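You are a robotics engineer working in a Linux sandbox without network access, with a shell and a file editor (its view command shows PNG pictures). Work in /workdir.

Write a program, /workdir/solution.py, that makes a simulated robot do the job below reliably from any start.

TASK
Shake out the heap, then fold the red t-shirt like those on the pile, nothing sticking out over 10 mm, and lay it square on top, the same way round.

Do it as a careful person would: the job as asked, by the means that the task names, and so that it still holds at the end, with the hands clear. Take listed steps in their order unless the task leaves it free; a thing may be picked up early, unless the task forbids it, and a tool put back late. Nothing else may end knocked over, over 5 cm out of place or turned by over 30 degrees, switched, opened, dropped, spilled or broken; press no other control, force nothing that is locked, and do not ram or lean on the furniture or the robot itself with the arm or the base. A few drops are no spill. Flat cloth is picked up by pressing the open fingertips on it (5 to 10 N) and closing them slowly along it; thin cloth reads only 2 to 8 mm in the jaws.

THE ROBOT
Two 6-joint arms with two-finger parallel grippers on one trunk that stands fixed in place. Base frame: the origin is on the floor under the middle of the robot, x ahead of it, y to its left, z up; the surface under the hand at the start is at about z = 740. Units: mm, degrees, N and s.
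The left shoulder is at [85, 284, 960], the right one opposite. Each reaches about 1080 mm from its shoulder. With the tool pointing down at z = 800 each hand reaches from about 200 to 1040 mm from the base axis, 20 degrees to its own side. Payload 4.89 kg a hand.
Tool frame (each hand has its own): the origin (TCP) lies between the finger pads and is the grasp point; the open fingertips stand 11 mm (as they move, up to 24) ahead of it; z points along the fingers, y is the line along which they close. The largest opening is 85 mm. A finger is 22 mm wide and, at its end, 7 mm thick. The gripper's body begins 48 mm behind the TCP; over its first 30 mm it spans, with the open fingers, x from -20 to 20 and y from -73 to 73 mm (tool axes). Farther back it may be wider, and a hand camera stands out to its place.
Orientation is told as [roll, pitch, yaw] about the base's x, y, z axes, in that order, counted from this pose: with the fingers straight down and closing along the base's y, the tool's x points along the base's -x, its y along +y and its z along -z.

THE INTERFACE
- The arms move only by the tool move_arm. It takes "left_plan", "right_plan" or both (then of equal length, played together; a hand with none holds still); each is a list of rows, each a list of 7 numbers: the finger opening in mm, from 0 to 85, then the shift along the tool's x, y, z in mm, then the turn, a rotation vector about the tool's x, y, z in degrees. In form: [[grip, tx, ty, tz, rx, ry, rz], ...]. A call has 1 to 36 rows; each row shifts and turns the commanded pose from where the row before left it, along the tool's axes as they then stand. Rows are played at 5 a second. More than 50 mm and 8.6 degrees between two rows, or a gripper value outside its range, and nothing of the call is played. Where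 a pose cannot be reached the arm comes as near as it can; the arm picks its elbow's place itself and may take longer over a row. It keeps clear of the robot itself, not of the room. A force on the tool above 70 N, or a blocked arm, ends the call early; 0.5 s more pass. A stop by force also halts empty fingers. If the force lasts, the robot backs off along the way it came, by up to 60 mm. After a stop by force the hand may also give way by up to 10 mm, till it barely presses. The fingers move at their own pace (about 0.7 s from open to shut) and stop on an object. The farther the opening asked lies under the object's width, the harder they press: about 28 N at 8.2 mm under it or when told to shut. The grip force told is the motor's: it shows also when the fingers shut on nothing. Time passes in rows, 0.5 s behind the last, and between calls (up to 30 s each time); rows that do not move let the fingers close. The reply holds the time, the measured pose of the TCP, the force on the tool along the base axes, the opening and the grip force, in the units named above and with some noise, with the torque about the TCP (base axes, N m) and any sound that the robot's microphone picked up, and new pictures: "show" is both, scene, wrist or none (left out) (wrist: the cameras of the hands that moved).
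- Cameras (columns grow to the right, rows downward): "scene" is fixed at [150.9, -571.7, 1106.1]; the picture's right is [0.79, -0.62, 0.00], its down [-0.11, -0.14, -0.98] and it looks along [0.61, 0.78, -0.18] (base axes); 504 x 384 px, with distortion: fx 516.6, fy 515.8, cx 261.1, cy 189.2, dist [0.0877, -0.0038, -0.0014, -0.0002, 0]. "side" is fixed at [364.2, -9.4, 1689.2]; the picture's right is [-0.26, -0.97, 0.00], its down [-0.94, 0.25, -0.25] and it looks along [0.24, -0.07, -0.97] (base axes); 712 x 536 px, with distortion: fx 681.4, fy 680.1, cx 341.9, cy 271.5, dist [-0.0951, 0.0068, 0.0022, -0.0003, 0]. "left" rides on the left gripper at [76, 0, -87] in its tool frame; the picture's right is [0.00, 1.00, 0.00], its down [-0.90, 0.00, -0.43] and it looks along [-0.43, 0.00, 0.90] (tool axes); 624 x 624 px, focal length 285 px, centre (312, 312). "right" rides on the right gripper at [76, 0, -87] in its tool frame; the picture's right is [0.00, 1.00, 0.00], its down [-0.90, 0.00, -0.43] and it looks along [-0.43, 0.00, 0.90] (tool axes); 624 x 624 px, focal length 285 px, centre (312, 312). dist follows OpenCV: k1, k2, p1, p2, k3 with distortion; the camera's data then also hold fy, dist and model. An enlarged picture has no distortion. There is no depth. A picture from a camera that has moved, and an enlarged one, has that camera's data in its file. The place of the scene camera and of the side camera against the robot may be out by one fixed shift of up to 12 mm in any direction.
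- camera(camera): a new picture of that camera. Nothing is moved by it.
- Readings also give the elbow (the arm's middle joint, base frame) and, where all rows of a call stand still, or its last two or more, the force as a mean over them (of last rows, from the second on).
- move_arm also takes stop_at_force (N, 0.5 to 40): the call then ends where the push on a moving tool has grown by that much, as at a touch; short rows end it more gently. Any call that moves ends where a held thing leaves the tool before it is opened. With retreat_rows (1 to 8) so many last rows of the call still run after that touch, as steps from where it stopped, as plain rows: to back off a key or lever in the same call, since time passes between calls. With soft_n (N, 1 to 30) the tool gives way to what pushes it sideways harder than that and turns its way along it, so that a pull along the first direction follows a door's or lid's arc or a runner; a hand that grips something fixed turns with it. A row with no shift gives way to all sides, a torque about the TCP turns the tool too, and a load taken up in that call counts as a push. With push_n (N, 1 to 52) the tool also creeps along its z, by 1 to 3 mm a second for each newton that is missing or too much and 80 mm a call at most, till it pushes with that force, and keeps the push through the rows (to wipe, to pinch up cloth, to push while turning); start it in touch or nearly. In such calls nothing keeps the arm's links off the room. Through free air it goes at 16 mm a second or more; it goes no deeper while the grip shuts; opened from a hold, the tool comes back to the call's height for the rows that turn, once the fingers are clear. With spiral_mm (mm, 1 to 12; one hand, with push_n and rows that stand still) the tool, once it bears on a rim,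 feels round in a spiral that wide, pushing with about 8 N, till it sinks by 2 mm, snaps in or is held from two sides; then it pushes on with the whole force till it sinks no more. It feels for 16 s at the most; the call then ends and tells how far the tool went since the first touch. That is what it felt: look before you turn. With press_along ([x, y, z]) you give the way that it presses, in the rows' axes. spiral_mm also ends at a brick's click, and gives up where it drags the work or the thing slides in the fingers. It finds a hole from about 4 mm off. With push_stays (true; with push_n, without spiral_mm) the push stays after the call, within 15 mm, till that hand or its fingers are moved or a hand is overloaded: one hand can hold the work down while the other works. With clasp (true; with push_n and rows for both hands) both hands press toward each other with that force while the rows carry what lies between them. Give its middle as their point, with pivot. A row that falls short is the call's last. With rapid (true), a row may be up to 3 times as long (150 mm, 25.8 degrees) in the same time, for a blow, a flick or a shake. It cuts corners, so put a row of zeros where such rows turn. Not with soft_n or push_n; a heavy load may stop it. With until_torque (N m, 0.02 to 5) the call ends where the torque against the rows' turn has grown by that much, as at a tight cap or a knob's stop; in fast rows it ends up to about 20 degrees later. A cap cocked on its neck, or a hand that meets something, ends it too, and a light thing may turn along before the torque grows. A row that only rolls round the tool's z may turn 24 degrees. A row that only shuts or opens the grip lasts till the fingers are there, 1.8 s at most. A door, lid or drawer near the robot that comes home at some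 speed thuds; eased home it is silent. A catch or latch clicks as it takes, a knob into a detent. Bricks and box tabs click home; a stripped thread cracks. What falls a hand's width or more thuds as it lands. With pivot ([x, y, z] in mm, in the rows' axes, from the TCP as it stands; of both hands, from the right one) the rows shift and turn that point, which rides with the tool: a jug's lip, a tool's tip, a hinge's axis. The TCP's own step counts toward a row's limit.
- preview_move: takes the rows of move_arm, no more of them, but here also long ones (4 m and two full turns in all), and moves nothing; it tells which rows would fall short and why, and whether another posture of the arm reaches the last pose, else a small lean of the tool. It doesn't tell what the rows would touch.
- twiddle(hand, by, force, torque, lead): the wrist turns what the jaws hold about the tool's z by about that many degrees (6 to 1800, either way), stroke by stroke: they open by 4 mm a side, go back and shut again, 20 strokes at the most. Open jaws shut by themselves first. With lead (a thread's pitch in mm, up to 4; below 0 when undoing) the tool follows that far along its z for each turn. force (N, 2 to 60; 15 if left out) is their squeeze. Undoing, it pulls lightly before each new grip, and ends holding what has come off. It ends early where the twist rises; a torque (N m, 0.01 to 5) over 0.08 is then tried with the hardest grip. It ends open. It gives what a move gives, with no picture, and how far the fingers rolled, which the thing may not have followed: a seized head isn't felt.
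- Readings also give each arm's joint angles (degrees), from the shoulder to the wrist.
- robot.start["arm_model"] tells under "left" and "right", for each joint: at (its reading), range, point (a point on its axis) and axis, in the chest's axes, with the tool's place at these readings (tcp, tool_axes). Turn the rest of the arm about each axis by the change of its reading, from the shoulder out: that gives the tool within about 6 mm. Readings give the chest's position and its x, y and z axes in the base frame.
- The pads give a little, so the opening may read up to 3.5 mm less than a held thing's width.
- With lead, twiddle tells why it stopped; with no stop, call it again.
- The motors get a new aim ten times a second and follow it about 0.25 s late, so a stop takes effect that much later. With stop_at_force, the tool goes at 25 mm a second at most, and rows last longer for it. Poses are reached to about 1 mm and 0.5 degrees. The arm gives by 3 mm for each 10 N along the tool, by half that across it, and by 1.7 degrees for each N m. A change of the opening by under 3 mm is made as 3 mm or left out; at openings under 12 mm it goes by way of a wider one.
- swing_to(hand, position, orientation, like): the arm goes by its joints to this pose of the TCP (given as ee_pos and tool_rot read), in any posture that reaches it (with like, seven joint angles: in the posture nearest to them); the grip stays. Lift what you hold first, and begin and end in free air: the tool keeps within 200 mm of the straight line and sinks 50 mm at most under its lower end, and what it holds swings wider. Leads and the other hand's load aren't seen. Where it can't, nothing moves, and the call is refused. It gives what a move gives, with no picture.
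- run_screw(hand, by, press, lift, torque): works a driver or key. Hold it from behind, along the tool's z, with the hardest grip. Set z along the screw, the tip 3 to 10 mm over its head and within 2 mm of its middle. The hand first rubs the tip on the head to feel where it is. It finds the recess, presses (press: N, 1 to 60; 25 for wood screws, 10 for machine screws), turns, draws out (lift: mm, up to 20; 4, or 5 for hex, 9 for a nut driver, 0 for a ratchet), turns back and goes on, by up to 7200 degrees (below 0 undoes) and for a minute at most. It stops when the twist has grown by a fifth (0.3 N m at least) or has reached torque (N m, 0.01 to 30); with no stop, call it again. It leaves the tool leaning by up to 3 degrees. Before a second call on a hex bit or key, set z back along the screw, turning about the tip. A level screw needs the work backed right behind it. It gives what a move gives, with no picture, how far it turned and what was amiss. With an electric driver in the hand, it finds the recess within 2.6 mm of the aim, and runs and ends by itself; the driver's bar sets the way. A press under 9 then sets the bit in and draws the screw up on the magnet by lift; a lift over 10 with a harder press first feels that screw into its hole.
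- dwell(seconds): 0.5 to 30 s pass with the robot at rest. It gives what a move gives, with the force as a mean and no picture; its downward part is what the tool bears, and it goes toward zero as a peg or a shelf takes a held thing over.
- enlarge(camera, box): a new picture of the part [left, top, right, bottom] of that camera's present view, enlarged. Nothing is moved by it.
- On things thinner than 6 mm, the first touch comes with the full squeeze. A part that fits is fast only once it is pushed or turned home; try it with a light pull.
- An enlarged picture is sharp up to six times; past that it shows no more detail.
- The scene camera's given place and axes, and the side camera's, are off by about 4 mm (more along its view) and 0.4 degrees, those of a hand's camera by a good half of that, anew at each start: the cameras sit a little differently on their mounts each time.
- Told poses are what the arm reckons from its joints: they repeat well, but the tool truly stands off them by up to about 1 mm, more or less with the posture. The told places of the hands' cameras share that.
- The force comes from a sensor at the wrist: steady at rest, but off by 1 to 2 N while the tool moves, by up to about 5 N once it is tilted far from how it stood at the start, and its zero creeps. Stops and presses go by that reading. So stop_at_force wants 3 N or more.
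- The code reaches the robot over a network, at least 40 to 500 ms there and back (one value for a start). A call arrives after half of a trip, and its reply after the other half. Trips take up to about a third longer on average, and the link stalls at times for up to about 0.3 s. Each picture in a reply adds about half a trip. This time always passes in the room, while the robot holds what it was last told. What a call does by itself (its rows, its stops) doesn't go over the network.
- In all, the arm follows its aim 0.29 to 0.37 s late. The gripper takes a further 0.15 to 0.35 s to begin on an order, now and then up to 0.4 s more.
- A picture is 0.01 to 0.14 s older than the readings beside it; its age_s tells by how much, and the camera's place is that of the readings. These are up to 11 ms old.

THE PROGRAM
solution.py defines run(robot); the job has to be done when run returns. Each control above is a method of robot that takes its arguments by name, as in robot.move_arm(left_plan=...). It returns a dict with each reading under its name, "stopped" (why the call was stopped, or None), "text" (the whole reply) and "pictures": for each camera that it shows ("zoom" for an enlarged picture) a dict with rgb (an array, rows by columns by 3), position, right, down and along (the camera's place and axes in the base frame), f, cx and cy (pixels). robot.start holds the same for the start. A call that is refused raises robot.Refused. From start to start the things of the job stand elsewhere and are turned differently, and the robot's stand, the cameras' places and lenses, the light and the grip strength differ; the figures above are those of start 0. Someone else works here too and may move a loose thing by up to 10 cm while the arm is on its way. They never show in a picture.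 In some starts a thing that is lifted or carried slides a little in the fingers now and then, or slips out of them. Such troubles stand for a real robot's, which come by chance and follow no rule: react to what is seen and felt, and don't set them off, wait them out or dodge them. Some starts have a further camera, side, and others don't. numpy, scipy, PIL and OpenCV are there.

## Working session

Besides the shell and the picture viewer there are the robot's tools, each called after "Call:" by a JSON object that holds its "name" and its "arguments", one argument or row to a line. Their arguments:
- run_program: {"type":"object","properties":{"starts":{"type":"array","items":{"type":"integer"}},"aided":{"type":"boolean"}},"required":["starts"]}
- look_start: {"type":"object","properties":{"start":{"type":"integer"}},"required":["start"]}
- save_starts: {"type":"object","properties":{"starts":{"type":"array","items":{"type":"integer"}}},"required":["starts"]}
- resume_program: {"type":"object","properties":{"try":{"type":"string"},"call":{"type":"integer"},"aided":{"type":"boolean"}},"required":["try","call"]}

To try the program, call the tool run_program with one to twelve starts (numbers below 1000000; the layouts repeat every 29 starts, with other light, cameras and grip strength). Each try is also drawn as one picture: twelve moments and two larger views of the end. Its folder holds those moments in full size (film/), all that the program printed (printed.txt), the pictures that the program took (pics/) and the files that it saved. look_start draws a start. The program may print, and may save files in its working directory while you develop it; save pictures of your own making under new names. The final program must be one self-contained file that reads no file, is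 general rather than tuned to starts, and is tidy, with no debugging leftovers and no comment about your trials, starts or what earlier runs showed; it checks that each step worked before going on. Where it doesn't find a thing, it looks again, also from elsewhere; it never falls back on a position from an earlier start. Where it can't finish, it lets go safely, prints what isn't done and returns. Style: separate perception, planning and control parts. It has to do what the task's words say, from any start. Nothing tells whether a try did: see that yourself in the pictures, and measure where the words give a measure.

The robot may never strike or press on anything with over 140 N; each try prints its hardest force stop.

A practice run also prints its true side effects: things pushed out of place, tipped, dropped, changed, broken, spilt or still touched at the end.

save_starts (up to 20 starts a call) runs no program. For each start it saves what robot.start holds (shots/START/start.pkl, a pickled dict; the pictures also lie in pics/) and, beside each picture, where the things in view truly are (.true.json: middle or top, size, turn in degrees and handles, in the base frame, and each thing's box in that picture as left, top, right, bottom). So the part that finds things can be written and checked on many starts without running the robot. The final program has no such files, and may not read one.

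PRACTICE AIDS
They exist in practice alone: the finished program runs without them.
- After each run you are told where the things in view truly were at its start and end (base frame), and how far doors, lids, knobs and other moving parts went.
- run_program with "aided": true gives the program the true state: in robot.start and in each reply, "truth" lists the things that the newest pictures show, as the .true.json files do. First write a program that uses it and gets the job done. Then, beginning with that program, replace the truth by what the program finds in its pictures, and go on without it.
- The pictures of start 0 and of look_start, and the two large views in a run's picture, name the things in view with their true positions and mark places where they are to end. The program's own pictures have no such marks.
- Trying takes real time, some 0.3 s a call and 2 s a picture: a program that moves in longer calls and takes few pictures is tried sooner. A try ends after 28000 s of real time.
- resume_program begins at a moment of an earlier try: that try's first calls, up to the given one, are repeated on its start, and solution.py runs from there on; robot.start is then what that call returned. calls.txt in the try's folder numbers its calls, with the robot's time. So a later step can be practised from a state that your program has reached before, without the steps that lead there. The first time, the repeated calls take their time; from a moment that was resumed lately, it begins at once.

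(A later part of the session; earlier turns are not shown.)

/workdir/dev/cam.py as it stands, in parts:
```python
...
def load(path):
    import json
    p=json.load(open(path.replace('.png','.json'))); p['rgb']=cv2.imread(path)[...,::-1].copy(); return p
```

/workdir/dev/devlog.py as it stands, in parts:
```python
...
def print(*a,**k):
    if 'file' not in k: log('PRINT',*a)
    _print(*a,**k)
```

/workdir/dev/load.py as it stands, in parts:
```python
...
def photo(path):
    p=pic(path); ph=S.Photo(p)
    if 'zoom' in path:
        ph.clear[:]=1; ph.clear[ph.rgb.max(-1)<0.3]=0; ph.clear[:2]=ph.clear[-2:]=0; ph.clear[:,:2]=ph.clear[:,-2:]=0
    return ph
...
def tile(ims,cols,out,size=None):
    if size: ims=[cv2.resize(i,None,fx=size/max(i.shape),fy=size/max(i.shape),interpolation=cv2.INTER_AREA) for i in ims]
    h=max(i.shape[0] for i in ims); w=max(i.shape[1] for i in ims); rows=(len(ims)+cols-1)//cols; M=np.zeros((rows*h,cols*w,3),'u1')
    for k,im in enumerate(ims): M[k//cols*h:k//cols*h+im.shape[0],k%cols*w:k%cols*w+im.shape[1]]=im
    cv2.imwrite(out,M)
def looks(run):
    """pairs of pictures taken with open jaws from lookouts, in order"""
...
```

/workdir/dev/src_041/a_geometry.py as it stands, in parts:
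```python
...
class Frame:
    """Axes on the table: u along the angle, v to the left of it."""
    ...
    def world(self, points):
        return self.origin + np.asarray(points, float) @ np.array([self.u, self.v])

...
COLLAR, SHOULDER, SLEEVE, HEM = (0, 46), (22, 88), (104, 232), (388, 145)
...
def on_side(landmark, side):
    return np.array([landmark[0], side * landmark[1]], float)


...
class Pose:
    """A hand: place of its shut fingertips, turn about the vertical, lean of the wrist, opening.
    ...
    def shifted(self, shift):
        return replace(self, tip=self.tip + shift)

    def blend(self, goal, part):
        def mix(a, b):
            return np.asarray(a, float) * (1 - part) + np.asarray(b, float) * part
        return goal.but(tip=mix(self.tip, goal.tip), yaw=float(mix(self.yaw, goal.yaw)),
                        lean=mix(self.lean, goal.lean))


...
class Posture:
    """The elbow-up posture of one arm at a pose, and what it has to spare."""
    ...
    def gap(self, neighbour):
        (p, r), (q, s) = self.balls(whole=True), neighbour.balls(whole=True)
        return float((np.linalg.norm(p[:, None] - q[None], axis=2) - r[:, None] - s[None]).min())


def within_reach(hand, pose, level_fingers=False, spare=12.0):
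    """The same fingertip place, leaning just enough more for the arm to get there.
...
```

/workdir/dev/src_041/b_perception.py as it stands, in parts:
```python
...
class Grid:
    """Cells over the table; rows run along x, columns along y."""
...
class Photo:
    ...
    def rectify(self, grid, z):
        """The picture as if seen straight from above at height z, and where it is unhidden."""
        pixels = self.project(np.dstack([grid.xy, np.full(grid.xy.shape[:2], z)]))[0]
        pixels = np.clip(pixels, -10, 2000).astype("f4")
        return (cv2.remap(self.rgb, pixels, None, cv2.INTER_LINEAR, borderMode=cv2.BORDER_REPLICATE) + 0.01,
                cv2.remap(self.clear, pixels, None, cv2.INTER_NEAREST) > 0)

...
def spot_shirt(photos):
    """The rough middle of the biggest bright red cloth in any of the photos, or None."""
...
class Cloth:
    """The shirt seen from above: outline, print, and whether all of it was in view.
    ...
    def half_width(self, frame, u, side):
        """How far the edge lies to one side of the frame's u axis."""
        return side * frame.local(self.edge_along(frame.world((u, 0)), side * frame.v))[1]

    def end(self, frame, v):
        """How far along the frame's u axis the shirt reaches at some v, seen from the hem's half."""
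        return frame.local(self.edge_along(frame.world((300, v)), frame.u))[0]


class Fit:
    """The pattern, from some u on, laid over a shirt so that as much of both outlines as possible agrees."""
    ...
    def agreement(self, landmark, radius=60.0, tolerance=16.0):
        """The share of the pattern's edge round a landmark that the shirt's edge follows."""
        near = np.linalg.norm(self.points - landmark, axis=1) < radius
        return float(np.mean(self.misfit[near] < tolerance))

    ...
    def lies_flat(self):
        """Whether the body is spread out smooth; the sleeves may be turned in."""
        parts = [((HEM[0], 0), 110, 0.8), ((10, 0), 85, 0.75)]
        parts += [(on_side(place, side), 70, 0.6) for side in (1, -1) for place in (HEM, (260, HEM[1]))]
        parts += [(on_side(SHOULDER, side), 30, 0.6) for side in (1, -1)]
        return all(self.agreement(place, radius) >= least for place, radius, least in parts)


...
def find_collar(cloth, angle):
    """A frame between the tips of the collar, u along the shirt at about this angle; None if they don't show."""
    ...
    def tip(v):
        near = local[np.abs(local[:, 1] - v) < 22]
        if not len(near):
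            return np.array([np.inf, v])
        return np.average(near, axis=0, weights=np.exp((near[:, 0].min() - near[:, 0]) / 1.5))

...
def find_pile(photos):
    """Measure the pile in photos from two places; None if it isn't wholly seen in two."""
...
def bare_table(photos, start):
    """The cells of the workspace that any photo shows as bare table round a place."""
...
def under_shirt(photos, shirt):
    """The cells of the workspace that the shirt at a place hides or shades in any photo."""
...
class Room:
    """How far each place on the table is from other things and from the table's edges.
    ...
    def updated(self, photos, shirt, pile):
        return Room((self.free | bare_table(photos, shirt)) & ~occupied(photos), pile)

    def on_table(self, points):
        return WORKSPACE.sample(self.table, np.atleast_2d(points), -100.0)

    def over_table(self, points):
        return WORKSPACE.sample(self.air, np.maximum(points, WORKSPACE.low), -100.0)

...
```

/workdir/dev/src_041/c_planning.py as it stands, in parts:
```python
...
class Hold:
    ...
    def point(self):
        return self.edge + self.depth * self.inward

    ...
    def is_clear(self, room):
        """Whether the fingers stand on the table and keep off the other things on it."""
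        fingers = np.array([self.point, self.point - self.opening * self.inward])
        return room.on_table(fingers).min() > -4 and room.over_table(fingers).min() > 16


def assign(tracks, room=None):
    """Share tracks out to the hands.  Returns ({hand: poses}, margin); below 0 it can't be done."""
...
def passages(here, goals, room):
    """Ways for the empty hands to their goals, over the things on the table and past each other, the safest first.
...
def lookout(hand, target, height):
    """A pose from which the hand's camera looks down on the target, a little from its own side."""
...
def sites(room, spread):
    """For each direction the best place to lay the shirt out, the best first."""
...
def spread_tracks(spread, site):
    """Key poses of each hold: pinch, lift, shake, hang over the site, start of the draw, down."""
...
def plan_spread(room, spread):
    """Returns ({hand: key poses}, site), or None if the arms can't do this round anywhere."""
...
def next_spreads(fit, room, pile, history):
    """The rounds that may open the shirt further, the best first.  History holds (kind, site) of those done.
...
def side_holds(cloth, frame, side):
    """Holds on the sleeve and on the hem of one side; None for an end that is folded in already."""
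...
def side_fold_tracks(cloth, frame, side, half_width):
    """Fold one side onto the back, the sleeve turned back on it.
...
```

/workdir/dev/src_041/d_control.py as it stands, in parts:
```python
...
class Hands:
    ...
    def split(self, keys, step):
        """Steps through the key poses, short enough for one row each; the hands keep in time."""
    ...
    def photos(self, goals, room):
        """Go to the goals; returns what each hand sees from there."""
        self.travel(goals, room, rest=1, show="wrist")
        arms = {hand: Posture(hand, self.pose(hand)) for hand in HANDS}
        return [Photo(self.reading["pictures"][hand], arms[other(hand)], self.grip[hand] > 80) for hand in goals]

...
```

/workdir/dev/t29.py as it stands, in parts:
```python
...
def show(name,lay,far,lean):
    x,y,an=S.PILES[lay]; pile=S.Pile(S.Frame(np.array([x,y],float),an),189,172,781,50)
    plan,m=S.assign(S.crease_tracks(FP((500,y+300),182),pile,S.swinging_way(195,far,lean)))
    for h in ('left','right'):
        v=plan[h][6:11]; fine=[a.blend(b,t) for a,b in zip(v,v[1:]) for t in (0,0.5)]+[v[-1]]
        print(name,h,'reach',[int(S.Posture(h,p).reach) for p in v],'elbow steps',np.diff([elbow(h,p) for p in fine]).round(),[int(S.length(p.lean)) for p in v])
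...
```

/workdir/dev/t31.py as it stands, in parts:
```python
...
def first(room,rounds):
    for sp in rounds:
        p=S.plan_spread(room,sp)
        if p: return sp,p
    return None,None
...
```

View /workdir/dev/a.png

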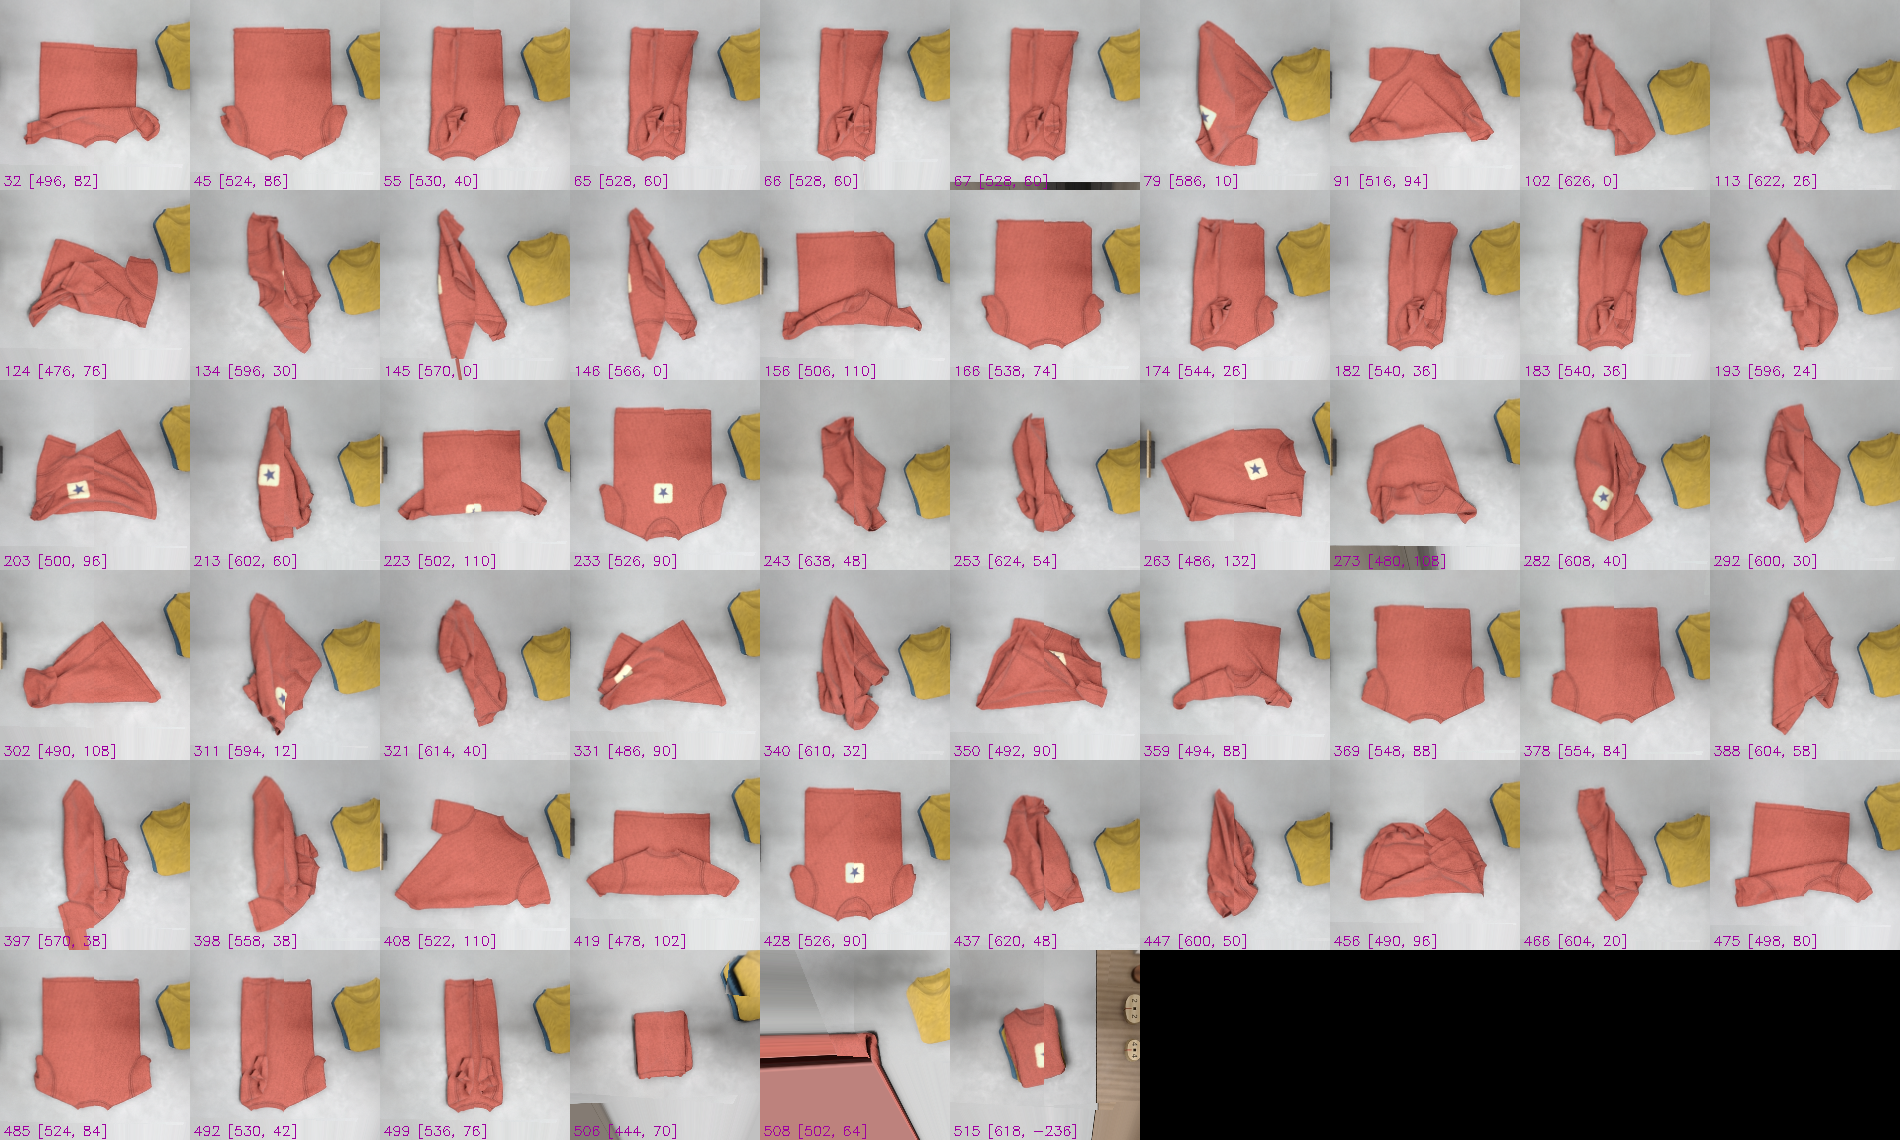

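View /workdir/dev/b.png

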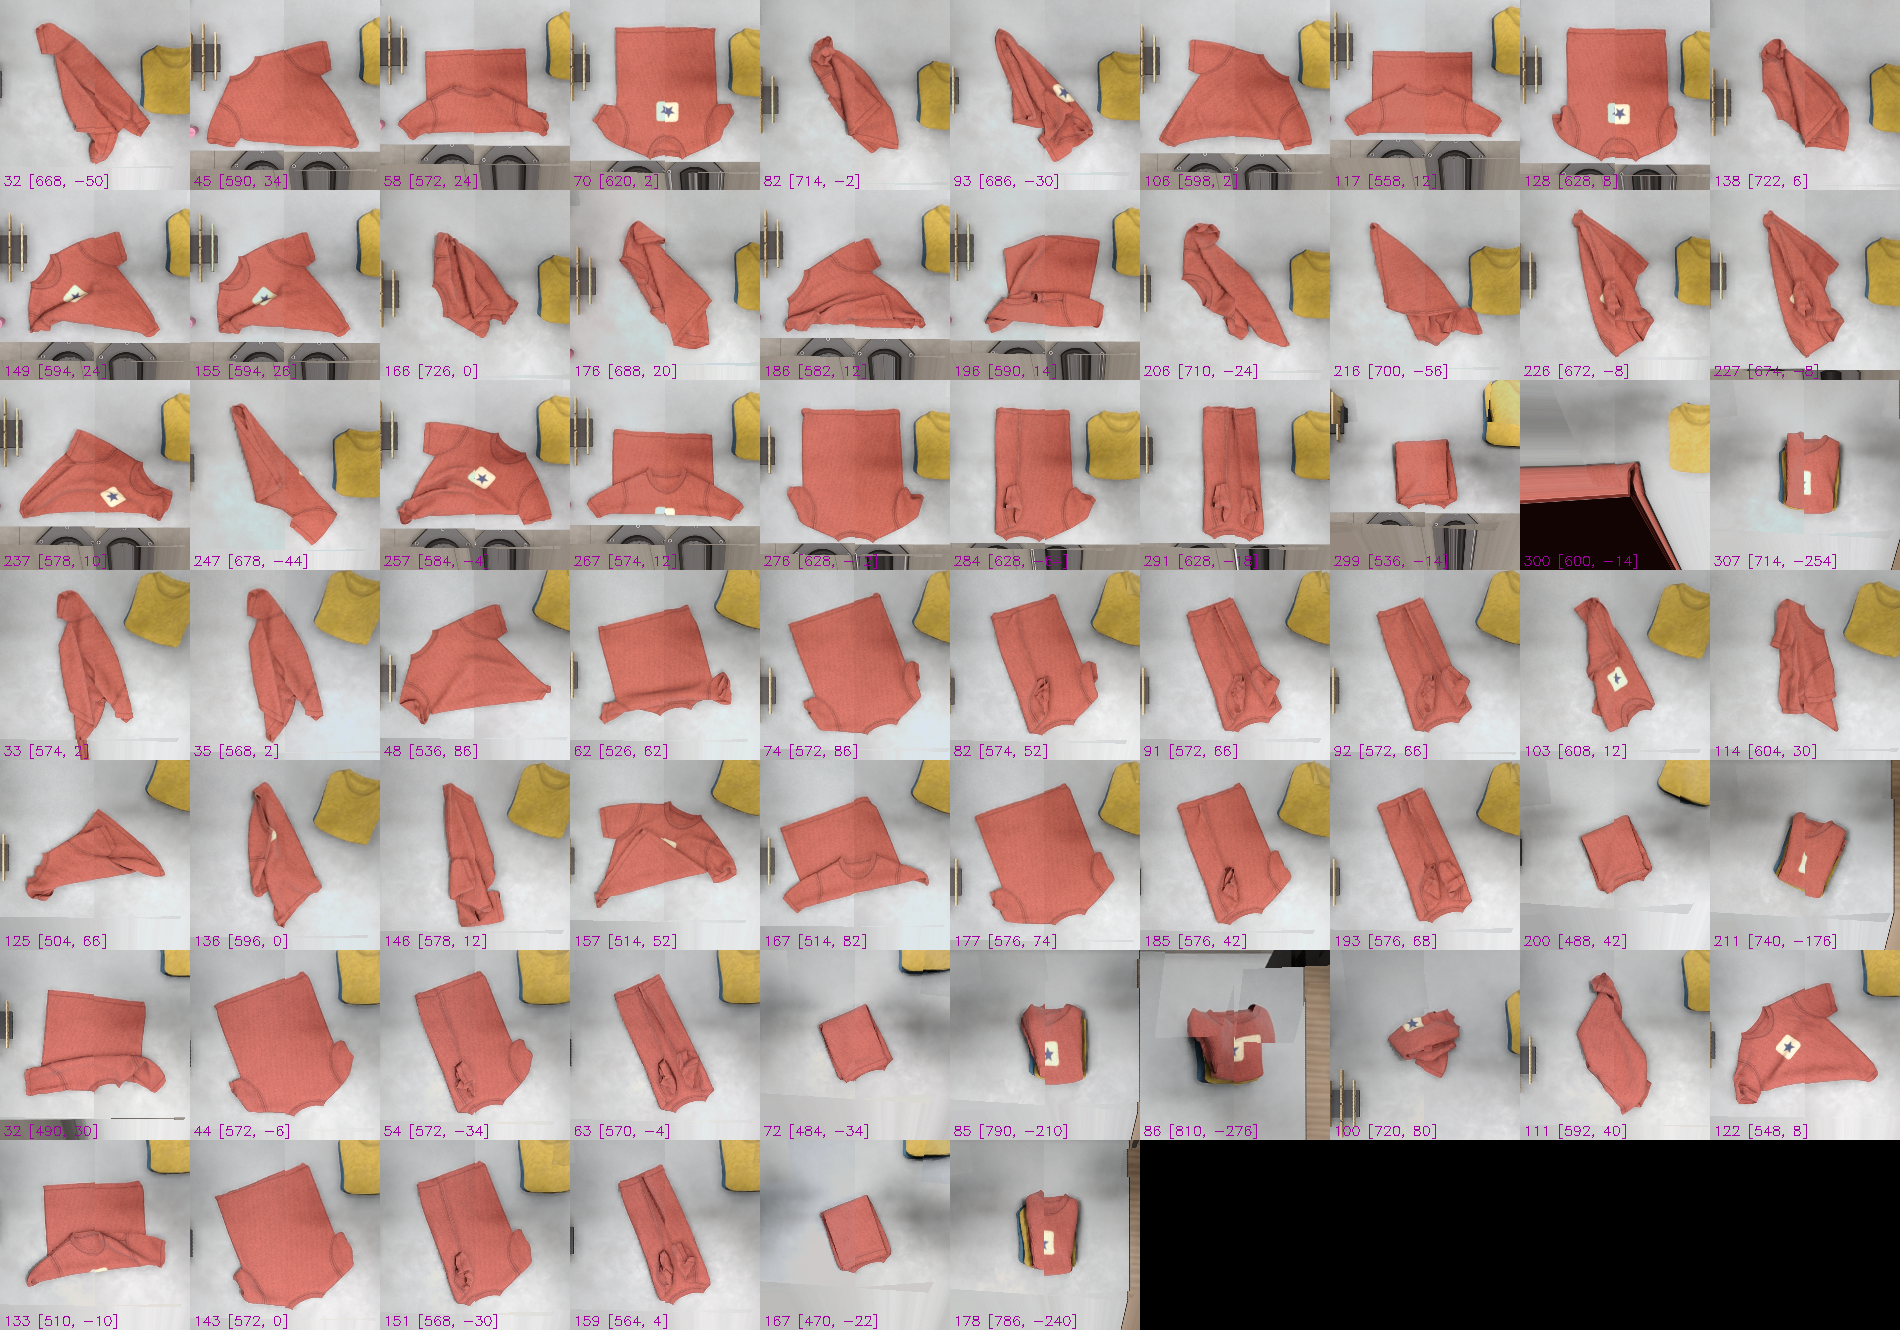

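```bash
cd /workdir; cat > dev/replay.py <<'E'
exec(open('dev/load.py').read())
import os,pickle
def state(run,n):
    """room, pile and cloth as the program had them at look n"""
    P=lambda k:[photo(f'runs/{run}/pics/{k:03d}_{h}.png') for h in S.HANDS]
    nums=sorted({int(f.split('/')[-1][:3]) for f in glob.glob(f'runs/{run}/pics/*_left.png')}-{0})
    ph=P(nums[0])+P(nums[1])+P(nums[2]); shirt=S.spot_shirt(ph); pile=S.find_pile(P(nums[3])) or S.find_pile(P(nums[4]))
    room=S.Room(S.bare_table(ph,shirt)|S.under_shirt(ph,shirt),pile.frame.origin)
    L=[int(p[0].split('/')[-1][:3]) for p in looks(run)]
    for k in [k for k in L if nums[3]<k<=n][-4:]:
        p=P(k); m=S.spot_shirt(p)
        if m is not None: room=room.updated(p,m,pile.frame.origin)
    p=P(n); return room,pile,S.Cloth(p,S.spot_shirt(p),744)
E
cat > dev/t43.py <<'E'
exec(open('dev/replay.py').read())
for run,ns in (('042_start242',(45,70,115,248,297)),('042_start232',(369,378))):
  for n in ns:
    room,pile,c=state(run,n); f=S.Fit(c)
    parts=[((S.HEM[0],0),110),((10,0),85)]+[(S.on_side(p,s),70) for s in (1,-1) for p in (S.HEM,(260,145))]+[(S.on_side(S.SHOULDER,s),30) for s in (1,-1)]
    holds=[h for s in (1,-1) for h in S.side_holds(c,f.frame,s)]
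    print(run,n,'flat',f.lies_flat(),[round(f.agreement(*p),2) for p in parts],'ang',round(f.frame.angle),'print',c.print)
    for h in holds:
        if h is None: print('   none'); continue
        F=np.array([h.point,h.point-h.opening*h.inward]); print('   ',h.point.round(),h.is_clear(room),room.on_table(F).round(),room.over_table(F).round())
    print('   pile',pile.frame.origin.round(),'rounds',[(r.kind,bool(S.plan_spread(room,r))) for r in S.next_spreads(f,room,pile,[('hem',f.frame)])[:5]])
E
python3 dev/t43.py &
cat > dev/t44.py <<'E'
exec(open('dev/replay.py').read())
for run,ns in (('042_start232',(55,174,492)),('042_start251',(82,185))):
  for n in ns:
    room,pile,c=state(run,n); f=S.find_collar(c,0 if '232' in run else 20); hw=pile.width/2-1
    t=S.side_fold_tracks(c,f,-1,hw); plan,m=S.assign(t)
    print(run,n,'tracks',len(t),'margin',round(m),{h:(p[0].tip.round().tolist(),round(p[0].yaw),np.round(p[0].lean).tolist(),p[-1].tip.round().tolist()) for h,p in plan.items()})
E
python3 dev/t44.py > /tmp/t44.txt; wait; cat /tmp/t44.txt; awk '{printf "%s:%s ",$1,$2}' runs/042_start232/calls.txt | cut -c300-900; ls runs/042_start232/pics | grep left.png | cut -c1-3 | head -24 | tr '\n' ' '
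```

```text
042_start242 45 flat True [1.0, 1.0, 1.0, 1.0, 1.0, 1.0, 1.0, 1.0] ang -10 print None
    [461. 126.] True [84. 56.] [84. 56.]
    [739.  58.] True [238. 214.] [238. 214.]
    [ 408. -171.] True [182. 177.] [216. 215.]
    [ 692. -187.] False [27.  3.] [27.  3.]
   pile [ 713. -301.] rounds [('sleeves', True), ('single', True), ('single', True), ('single', True), ('single', True)]
042_start242 70 flat True [1.0, 1.0, 1.0, 1.0, 1.0, 1.0, 1.0, 1.0] ang -10 print None
    [464. 131.] True [75. 47.] [75. 47.]
    [740.  58.] True [238. 218.] [238. 218.]
    [ 409. -174.] True [183. 178.] [218. 218.]
    [ 695. -191.] False [27. -0.] [27. -0.]
   pile [ 713. -301.] rounds [('sleeves', True), ('single', True), ('single', True), ('single', True), ('single', True)]
042_start242 115 flat True [1.0, 1.0, 1.0, 1.0, 1.0, 1.0, 1.0, 1.0] ang -10 print None
    [466. 139.] True [71. 44.] [71. 44.]
    [743.  56.] True [242. 223.] [242. 223.]
    [ 409. -169.] True [183. 178.] [224. 224.]
    [ 699. -186.] False [31.  5.] [31.  5.]
   pile [ 713. -301.] rounds [('sleeves', True), ('single', True), ('single', True), ('single', True), ('single', True)]
042_start242 248 flat True [1.0, 1.0, 1.0, 1.0, 1.0, 1.0, 1.0, 1.0] ang -12 print None
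    [469. 135.] True [71. 43.] [71. 43.]
    [746.  56.] True [244. 221.] [244. 221.]
    [ 409. -159.] True [183. 178.] [218. 217.]
    [ 697. -184.] False [34.  8.] [34.  8.]
   pile [ 713. -301.] rounds [('sleeves', True), ('single', True), ('single', True), ('single', True), ('single', True)]
042_start242 297 flat True [1.0, 1.0, 1.0, 1.0, 1.0, 1.0, 1.0, 1.0] ang -10 print None
    [464. 130.] True [76. 50.] [76. 50.]
    [745.  55.] True [244. 222.] [244. 222.]
    [ 412. -170.] True [186. 181.] [221. 220.]
    [ 699. -188.] False [29.  3.] [29.  3.]
   pile [ 713. -301.] rounds [('sleeves', True), ('single', True), ('single', True), ('single', True), ('single', True)]
042_start232 369 flat False [0.0, 1.0, 0.22, 1.0, 0.18, 1.0, 1.0, 1.0] ang 1 print None
    [457. 248.] True [116.  90.] [116.  90.]
    [703. 217.] True [176. 154.] [176. 154.]
    [461. -68.] True [87. 68.] [87. 68.]
    [700. -27.] True [74. 51.] [74. 51.]
   pile [ 613. -209.] rounds [('hem', True), ('turn', False), ('turn', False), ('sleeves', True), ('single', True)]
042_start232 378 flat False [0.0, 1.0, 0.26, 1.0, 0.14, 1.0, 1.0, 1.0] ang 4 print None
    [455. 240.] True [123.  99.] [123.  99.]
    [701. 220.] True [172. 149.] [172. 149.]
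    [474. -70.] True [77. 55.] [77. 55.]
    [710. -26.] True [81. 57.] [81. 57.]
   pile [ 613. -209.] rounds [('hem', True), ('turn', False), ('turn', False), ('sleeves', True), ('single', True)]
042_start232 55 tracks 1 margin 232 {'left': ([418.0, -71.0, 745.0], -1, [-0.0, -0.0], [420.0, 52.0, 761.0])}
042_start232 174 tracks 1 margin 232 {'left': ([428.0, -85.0, 745.0], -3, [-0.0, -0.0], [434.0, 29.0, 761.0])}
042_start232 492 tracks 2 margin 87 {'left': ([422.0, -73.0, 745.0], 1, [0.0, -0.0], [421.0, 52.0, 761.0]), 'right': ([701.0, -33.0, 745.0], 1, [0.0, -0.0], [699.0, 74.0, 757.0])}
042_start251 82 tracks 2 margin 111 {'right': ([506.0, -92.0, 745.0], 19, [0.0, -0.0], [482.0, -19.0, 761.0]), 'left': ([763.0, 20.0, 745.0], 19, [0.0, -0.0], [733.0, 108.0, 757.0])}
042_start251 185 tracks 2 margin 104 {'right': ([523.0, -114.0, 745.0], 21, [0.0, -0.0], [481.0, -1.0, 761.0]), 'left': ([769.0, 20.0, 745.0], 21, [0.0, -0.0], [735.0, 110.0, 757.0])}
115.6 40:119.2 41:120.7 42:122.2 43:123.7 44:126.8 45:129.2 46:131.9 47:133.8 48:135.9 49:140.3 50:141.8 51:143.3 52:144.8 53:149.4 54:151.7 55:158.0 56:160.3 57:164.4 58:169.0 59:171.3 60:172.8 61:174.4 62:177.9 63:180.3 64:185.8 65:188.1 66:190.9 67:195.7 68:197.2 69:198.7 70:200.2 71:204.6 72:206.9 73:213.1 74:215.0 75:219.0 76:224.1 77:225.6 78:227.1 79:228.6 80:231.9 81:234.5 82:240.6 83:243.0 84:246.3 85:251.1 86:252.6 87:254.1 88:255.7 89:259.2 90:261.7 91:267.1 92:269.4 93:272.2 94:277.4 95:278.8 96:280.4 97:281.9 98:287.0 99:289.4 100:295.6 101:297.7 102:300.8 103:306.1 104:307.5 105:3
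000 001 002 003 005 006 008 019 021 032 034 045 047 055 057 065 066 067 068 079 080 091 092 102 
```

```bash
cd /workdir; cat > dev/t44.py <<'E'
exec(open('dev/replay.py').read())
ims=[]
for run,ns in (('042_start232',(45,55,65,166,174,182,369,378)),('042_start251',(74,82,91,185))):
  for n in ns:
    room,pile,c=state(run,n); f=S.find_collar(c,0 if '232' in run else 20); hw=pile.width/2-1
    H=S.side_holds(c,f,-1)
    print(run,n,'frame',f.origin.round(),round(f.angle),'end',round(c.end(f,-60)),'hw',[int(c.half_width(f,u,-1)) for u in (40,84,130,200,280,340,c.end(f,-60)-16)],'left',[int(c.half_width(f,u,1)) for u in (40,84,130,200,280,340)],[h is not None for h in H])
    g=S.Grid(c.middle-240,c.middle+240,1.0); a,s1=c.photos[0].rectify(g,744); b,s2=c.photos[1].rectify(g,744); first=(s1&~s2)|(s1&(g.xy[...,1]>c.middle[1]))
    im=show(np.where(first[...,None],a,b)); cv2.polylines(im,[px(g,c.outline)],True,(255,0,0),1)
    for h in H:
        if h: cv2.circle(im,tuple(int(v) for v in px(g,h.point)),4,(0,160,0),-1)
    cv2.line(im,tuple(int(v) for v in px(g,f.origin)),tuple(int(v) for v in px(g,f.world((390,0)))),(0,0,0),1)
    cv2.putText(im,str(n),(3,20),0,0.7,(160,0,160),2); ims.append(im)
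tile(ims,4,'dev/a.png')
E
python3 dev/t44.py
```

```text
042_start232 45 frame [333.  82.] 0 end 384 hw [124, 165, 181, 135, 134, 134, 131] left [132, 177, 184, 150, 150, 149] [True, True]
042_start232 55 frame [337.  87.] -1 end 386 hw [116, 162, 175, 130, 124, 121, 118] left [89, 87, 84, 87, 85, 83] [True, False]
042_start232 65 frame [336.  80.] -3 end 385 hw [80, 79, 78, 78, 85, 88, 99] left [89, 90, 90, 95, 98, 98] [False, False]
042_start232 166 frame [350.  69.] 0 end 374 hw [115, 160, 170, 134, 132, 132, 129] left [141, 178, 189, 153, 152, 150] [True, True]
042_start232 174 frame [351.  72.] -3 end 377 hw [107, 160, 165, 128, 123, 119, 116] left [85, 85, 82, 86, 81, 76] [True, False]
042_start232 182 frame [349.  62.] -4 end 381 hw [80, 83, 82, 83, 86, 96, 98] left [86, 88, 89, 95, 97, 96] [False, False]
042_start232 369 frame [376.  86.] 1 end 338 hw [130, 175, 173, 140, 138, 26, 135] left [129, 185, 169, 140, 139, 143] [True, True]
042_start232 378 frame [382.  79.] 2 end 337 hw [128, 173, 161, 138, 136, 6, 135] left [132, 187, 180, 143, 142, 141] [True, True]
042_start251 74 frame [381.   6.] 20 end 379 hw [122, 144, 162, 132, 130, 128, 128] left [127, 179, 190, 151, 154, 154] [False, True]
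042_start251 82 frame [382.  14.] 19 end 379 hw [121, 146, 165, 128, 125, 120, 120] left [81, 82, 80, 83, 85, 81] [True, True]
042_start251 91 frame [387.  12.] 20 end 383 hw [99, 108, 103, 88, 84, 79, 77] left [81, 78, 75, 75, 75, 70] [False, False]
042_start251 185 frame [387.   9.] 21 end 377 hw [126, 168, 159, 135, 132, 129, 128] left [82, 81, 78, 78, 78, 74] [True, True]
```

View /workdir/dev/a.png

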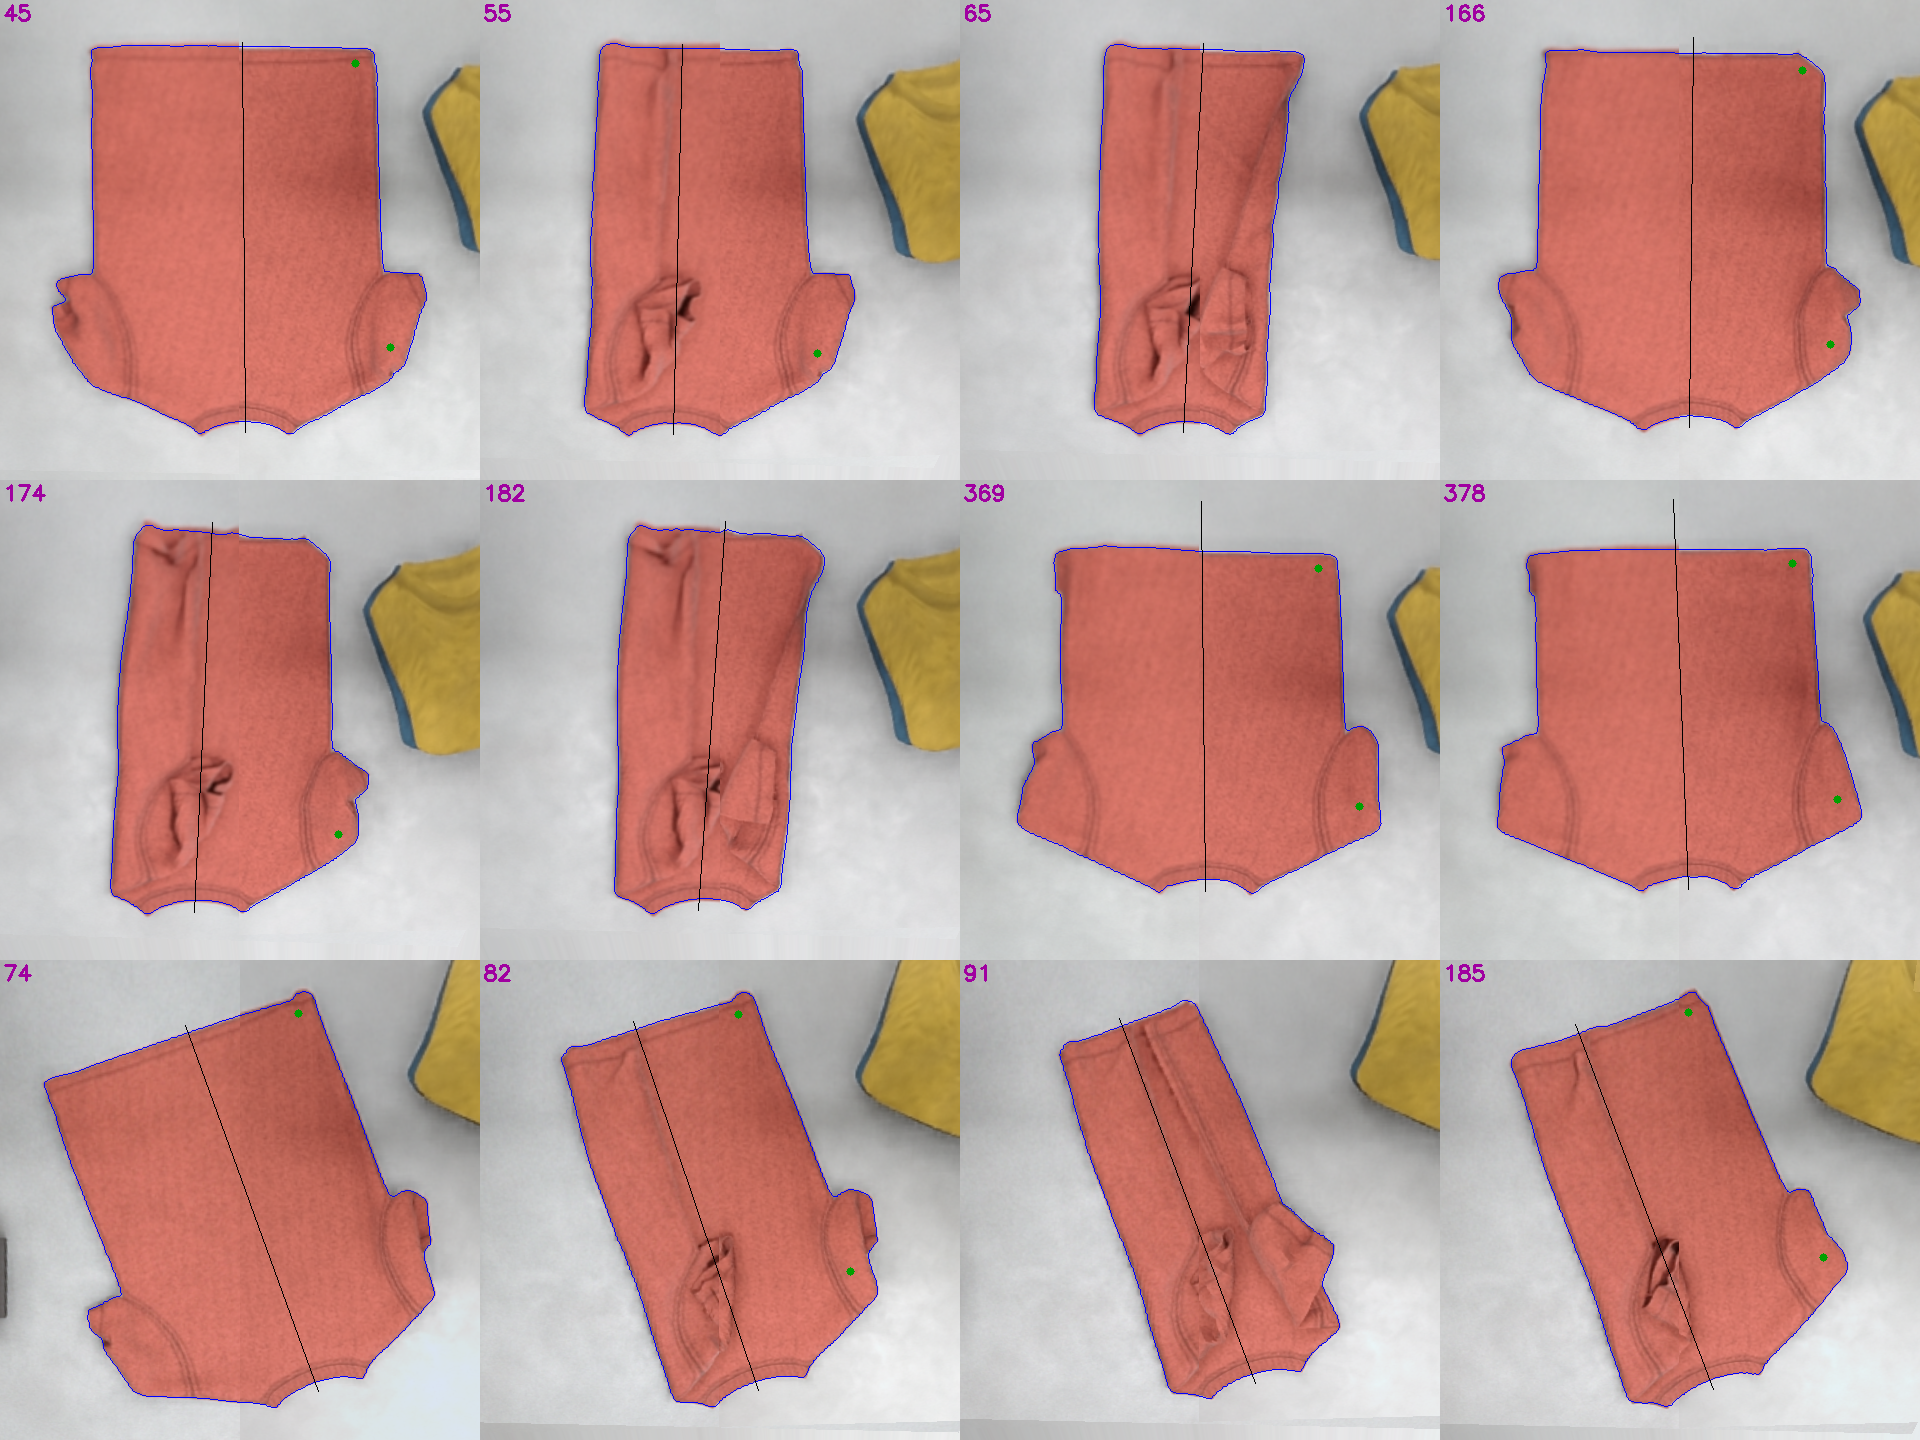

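```bash
cd /workdir; awk 'NR>1{printf "%s:%.1f ",$1,$2-p}{p=$2}' runs/042_start238/calls.txt | fold -w 220; echo; cat > dev/t45.py <<'E'
exec(open('dev/replay.py').read())
room,pile,c=state('042_start238',83); f=S.Fit(c)
for ang in (30,45):
    R=S.next_spreads(f,room,pile,[('single',S.Frame(np.zeros(2),ang))]*2)
    for r in R[:2]:
        p=S.plan_spread(room,r); print(ang,r.kind,[h.point.round() for h in r.holds],r.offsets,p and {h:[k.tip.round().astype(int).tolist() for k in v] for h,v in p[0].items()})
g=S.Grid(c.middle-260,c.middle+260,1.0); im=show(c.photos[0].rectify(g,744)[0])
for h in R[0].holds: cv2.circle(im,tuple(int(v) for v in px(g,h.point)),4,(0,160,0),-1)
cv2.imwrite('dev/a.png',im)
E
python3 dev/t45.py; ls runs/042_start238/pics | grep -E "png" | sed -n 30,50p | tr '\n' ' '
```

```text
2:2.0 3:2.1 4:4.4 5:3.6 6:5.2 7:1.8 8:1.7 9:1.7 10:4.3 11:2.6 12:6.3 13:2.3 14:4.7 15:4.6 16:1.7 17:1.7 18:1.8 19:3.5 20:2.5 21:6.3 22:2.1 23:3.0 24:4.1 25:1.7 26:1.7 27:1.7 28:3.5 29:2.5 30:5.7 31:2.3 32:2.9 33:5.4 34:1
.8 35:1.7 36:1.6 37:3.1 38:2.6 39:5.6 40:2.4 41:3.8 42:7.0 43:1.7 44:1.7 45:1.7 46:3.7 47:2.5 48:6.5 49:2.2 50:2.7 51:4.7 52:1.7 53:1.7 54:1.9 55:3.5 56:2.5 57:6.3 58:2.3 59:2.7 60:5.8 61:1.8 62:1.7 63:2.1 64:4.1 65:4.4 
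66:3.2 67:2.7 68:4.4 69:1.8 70:1.7 71:1.9 72:6.1 73:2.8 74:6.3 75:2.5 76:4.7 77:5.4 78:1.8 79:1.7 80:1.9 81:3.7 82:2.5 83:6.3 84:2.0 85:3.6 86:5.9 87:1.8 88:1.7 89:1.6 90:3.5 91:2.7 92:5.7 93:2.5 94:2.9 95:5.4 96:1.8 97:
1.7 98:1.6 99:4.3 100:2.5 101:6.3 102:2.5 103:3.6 104:5.1 105:1.8 106:1.8 107:1.9 108:3.5 109:2.5 110:5.7 111:2.3 112:3.0 113:6.6 114:1.8 115:1.7 116:1.9 117:3.8 118:2.5 119:6.4 120:2.1 121:2.6 122:5.9 123:2.6 124:1.7 12
5:1.7 126:3.5 127:2.5 128:6.3 129:2.5 130:2.8 131:4.1 132:1.8 133:1.7 134:1.7 135:3.6 136:2.5 137:5.7 138:2.5 139:3.0 140:7.5 141:1.8 142:1.7 143:2.9 144:1.7 145:4.7 146:2.5 147:6.3 148:2.3 149:2.7 150:4.4 151:1.9 152:1.
7 153:1.9 154:4.5 155:2.5 156:5.7 157:2.5 158:8.1 159:2.7 160:5.2 161:1.8 162:1.6 163:1.7 164:3.5 165:2.4 166:5.7 167:2.5 168:2.9 169:5.0 170:1.8 171:1.7 172:1.6 173:3.2 174:2.4 175:5.9 176:2.7 177:3.7 178:6.5 179:1.8 18
0:1.7 181:1.7 182:3.7 183:2.5 184:6.3 185:2.7 186:2.7 187:4.5 188:1.8 189:1.7 190:1.6 191:3.6 192:2.5 193:6.3 194:2.3 195:2.7 196:4.1 197:1.8 198:1.7 199:1.7 200:3.6 201:2.7 202:5.7 203:2.5 204:2.9 205:4.8 206:1.7 207:1.
7 208:1.7 209:3.7 210:2.5 211:6.3 212:2.5 213:2.8 214:4.5 215:1.8 216:1.7 217:1.9 218:3.6 219:2.5 220:5.7 221:2.3 222:2.9 223:5.0 224:1.7 225:1.7 226:1.7 227:3.1 228:2.6 229:5.7 230:2.6 231:3.7 232:4.8 233:1.8 234:1.6 23
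5:2.5 236:3.3 237:2.5 238:2.7 239:4.5 240:1.8 241:1.7 242:1.6 243:3.3 244:2.5 245:2.9 246:4.5 247:1.8 248:1.7 249:1.6 250:4.3 251:2.3 252:3.9 253:4.8 254:5.6 255:1.7 256:1.7 257:2.9 258:1.7 259:8.1 260:2.4 261:4.1 262:5.
1 
30 ends [array([773.,  87.]), array([ 464., -124.])] (np.float64(-192.5), np.float64(192.5)) {'left': [[787, 83, 745], [787, 83, 815], [688, 169, 1015], [578, 140, 952], [578, 208, 1055], [808, 208, 1012], [643, 208, 935], [493, 208, 788], [448, 208, 756]], 'right': [[450, -136, 745], [450, -136, 815], [508, -172, 1015], [578, -108, 1247], [578, -177, 1055], [808, -177, 1012], [643, -177, 935], [493, -176, 788], [448, -176, 756]]}
30 ends [array([ 464., -124.]), array([773.,  87.])] (np.float64(-192.5), np.float64(192.5)) None
45 ends [array([773.,  87.]), array([ 463., -125.])] (np.float64(-192.5), np.float64(192.5)) {'left': [[787, 83, 745], [787, 83, 815], [688, 169, 1015], [578, 140, 952], [578, 208, 1055], [808, 208, 1012], [643, 208, 935], [493, 208, 788], [448, 208, 756]], 'right': [[452, -139, 745], [452, -139, 815], [508, -172, 1015], [578, -108, 1247], [578, -177, 1055], [808, -177, 1012], [643, -177, 935], [493, -176, 788], [448, -176, 756]]}
45 ends [array([ 463., -125.]), array([773.,  87.])] (np.float64(-192.5), np.float64(192.5)) None
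059_right.png 060_left.png 060_right.png 071_left.png 071_right.png 072_left.png 072_right.png 083_left.png 083_right.png 084_left.png 084_right.png 093_left.png 093_right.png 094_left.png 094_right.png 104_left.png 104_right.png 106_left.png 106_right.png 115_left.png 115_right.png 
```

View /workdir/dev/a.png

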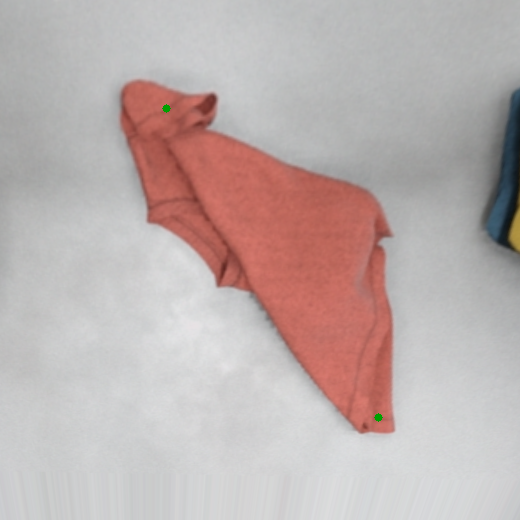

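```bash
cd /workdir; cat > dev/t46.py <<'E'
exec(open('dev/replay.py').read())
P=lambda t,y,l=(0,0),g=30: S.Pose(np.array(t,float),y,np.array(l,float),g)
for name,l,r in (('stuck1',P((556,90,903),-70,(0,5)),P((350,248,824),55)),('stuck1@row22',P((556,90,903),-70,(0,5)),P((415,135,875),36)),('stuck2',P((564,36,921),-109),P((352,247,824),58)),('stuck3',P((563,36,922),-109,g=85),P((373,99,919),43,g=85)),('goal',P((584,-43,825),-165),P((350,248,825),56))):
    print(name,round(S.Posture('left',l).gap(S.Posture('right',r))))
def mingaps(here,route):
    po=[[S.Posture(h,S.within_reach(h,a.blend(b,t),spare=4.0)) for a,b in zip([here[h]]+route[h],route[h]) for t in np.linspace(0.1,1,10)] for h in S.HANDS]
    return [round(a.gap(b)) for a,b in zip(*po)]
for run,n in (('042_start250',46),('042_start251',48)):
    room,pile,c=state(run,n); f=S.Fit(c)
    for r in S.next_spreads(f,room,pile,[('ends',f.frame)])[:1]:
        for site in S.sites(room,r)[:6]:
            plan,m=S.assign(S.spread_tracks(r,site),room); print(run,r.kind,round(m),{h:(p[0].tip.round().tolist(),round(p[0].yaw)) for h,p in plan.items()})
            if m>8: break
        here={h:S.lookout(h,np.array([520.,60]),480) for h in S.HANDS}
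        for route in S.passages(here,{h:p[0].shifted(80*S.UP) for h,p in plan.items()},room): print('   ',mingaps(here,route))
E
python3 dev/t46.py
```

```text
stuck1 21
stuck1@row22 -49
stuck2 29
stuck3 3
goal 32
042_start250 sleeves 31 {'left': ([584.0, -45.0, 745.0], -165), 'right': ([353.0, 249.0, 745.0], 50)}
    [143, 148, 154, 160, 166, 173, 179, 186, 193, 200, 188, 166, 141, 119, 88, 62, 47, 52, 75, 109, 109, 109, 109, 109, 109, 109, 109, 109, 109, 109, 99, 88, 83, 79, 73, 48, 28, 18, 19, 33]
    [137, 137, 137, 137, 137, 137, 137, 137, 137, 137, 170, 169, 169, 170, 173, 176, 180, 185, 191, 189, 140, 93, 47, 7, -14, 0, 16, -10, -3, 33]
    [137, 137, 137, 137, 137, 137, 137, 137, 137, 137, 117, 69, 36, 1, -43, -48, 6, -23, -13, 33]
    [141, 145, 150, 155, 160, 165, 171, 177, 183, 189, 183, 157, 128, 98, 69, 39, 9, -12, -3, -19, -19, -19, -19, -19, -19, -19, -19, -19, -19, -19, -36, -53, -51, -48, -9, -15, -31, -40, -9, 33]
    [137, 137, 137, 137, 137, 137, 137, 137, 137, 137, 117, 69, 36, 1, -43, -48, 6, -28, -59, -78, -77, -71, -58, -44, -30, -17, -4, 9, 22, 33]
042_start251 sleeves 9 {'left': ([671.0, 2.0, 745.0], -162), 'right': ([409.0, 279.0, 745.0], 51)}
    [143, 148, 154, 160, 166, 173, 179, 186, 193, 200, 183, 156, 124, 96, 64, 29, 5, 11, 43, 78, 78, 78, 78, 78, 78, 78, 78, 78, 78, 78, 66, 56, 57, 65, 69, 48, 34, 29, 29, 20]
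    [137, 137, 137, 137, 137, 137, 137, 137, 137, 137, 171, 171, 172, 175, 178, 183, 189, 196, 196, 195, 146, 99, 56, 21, 6, 19, 22, 4, 0, 20]
    [137, 137, 137, 137, 137, 137, 137, 137, 137, 137, 119, 74, 46, 7, -37, -34, 13, -11, -7, 20]
    [141, 145, 150, 155, 160, 165, 171, 177, 183, 189, 184, 162, 136, 112, 89, 69, 54, 48, 53, 61, 61, 61, 61, 61, 61, 61, 61, 61, 61, 61, 32, 4, -15, -16, 11, 7, -18, -37, -16, 20]
    [137, 137, 137, 137, 137, 137, 137, 137, 137, 137, 119, 74, 46, 7, -37, -34, 10, -28, -63, -66, -74, -67, -63, -53, -41, -28, -16, -4, 8, 20]
```

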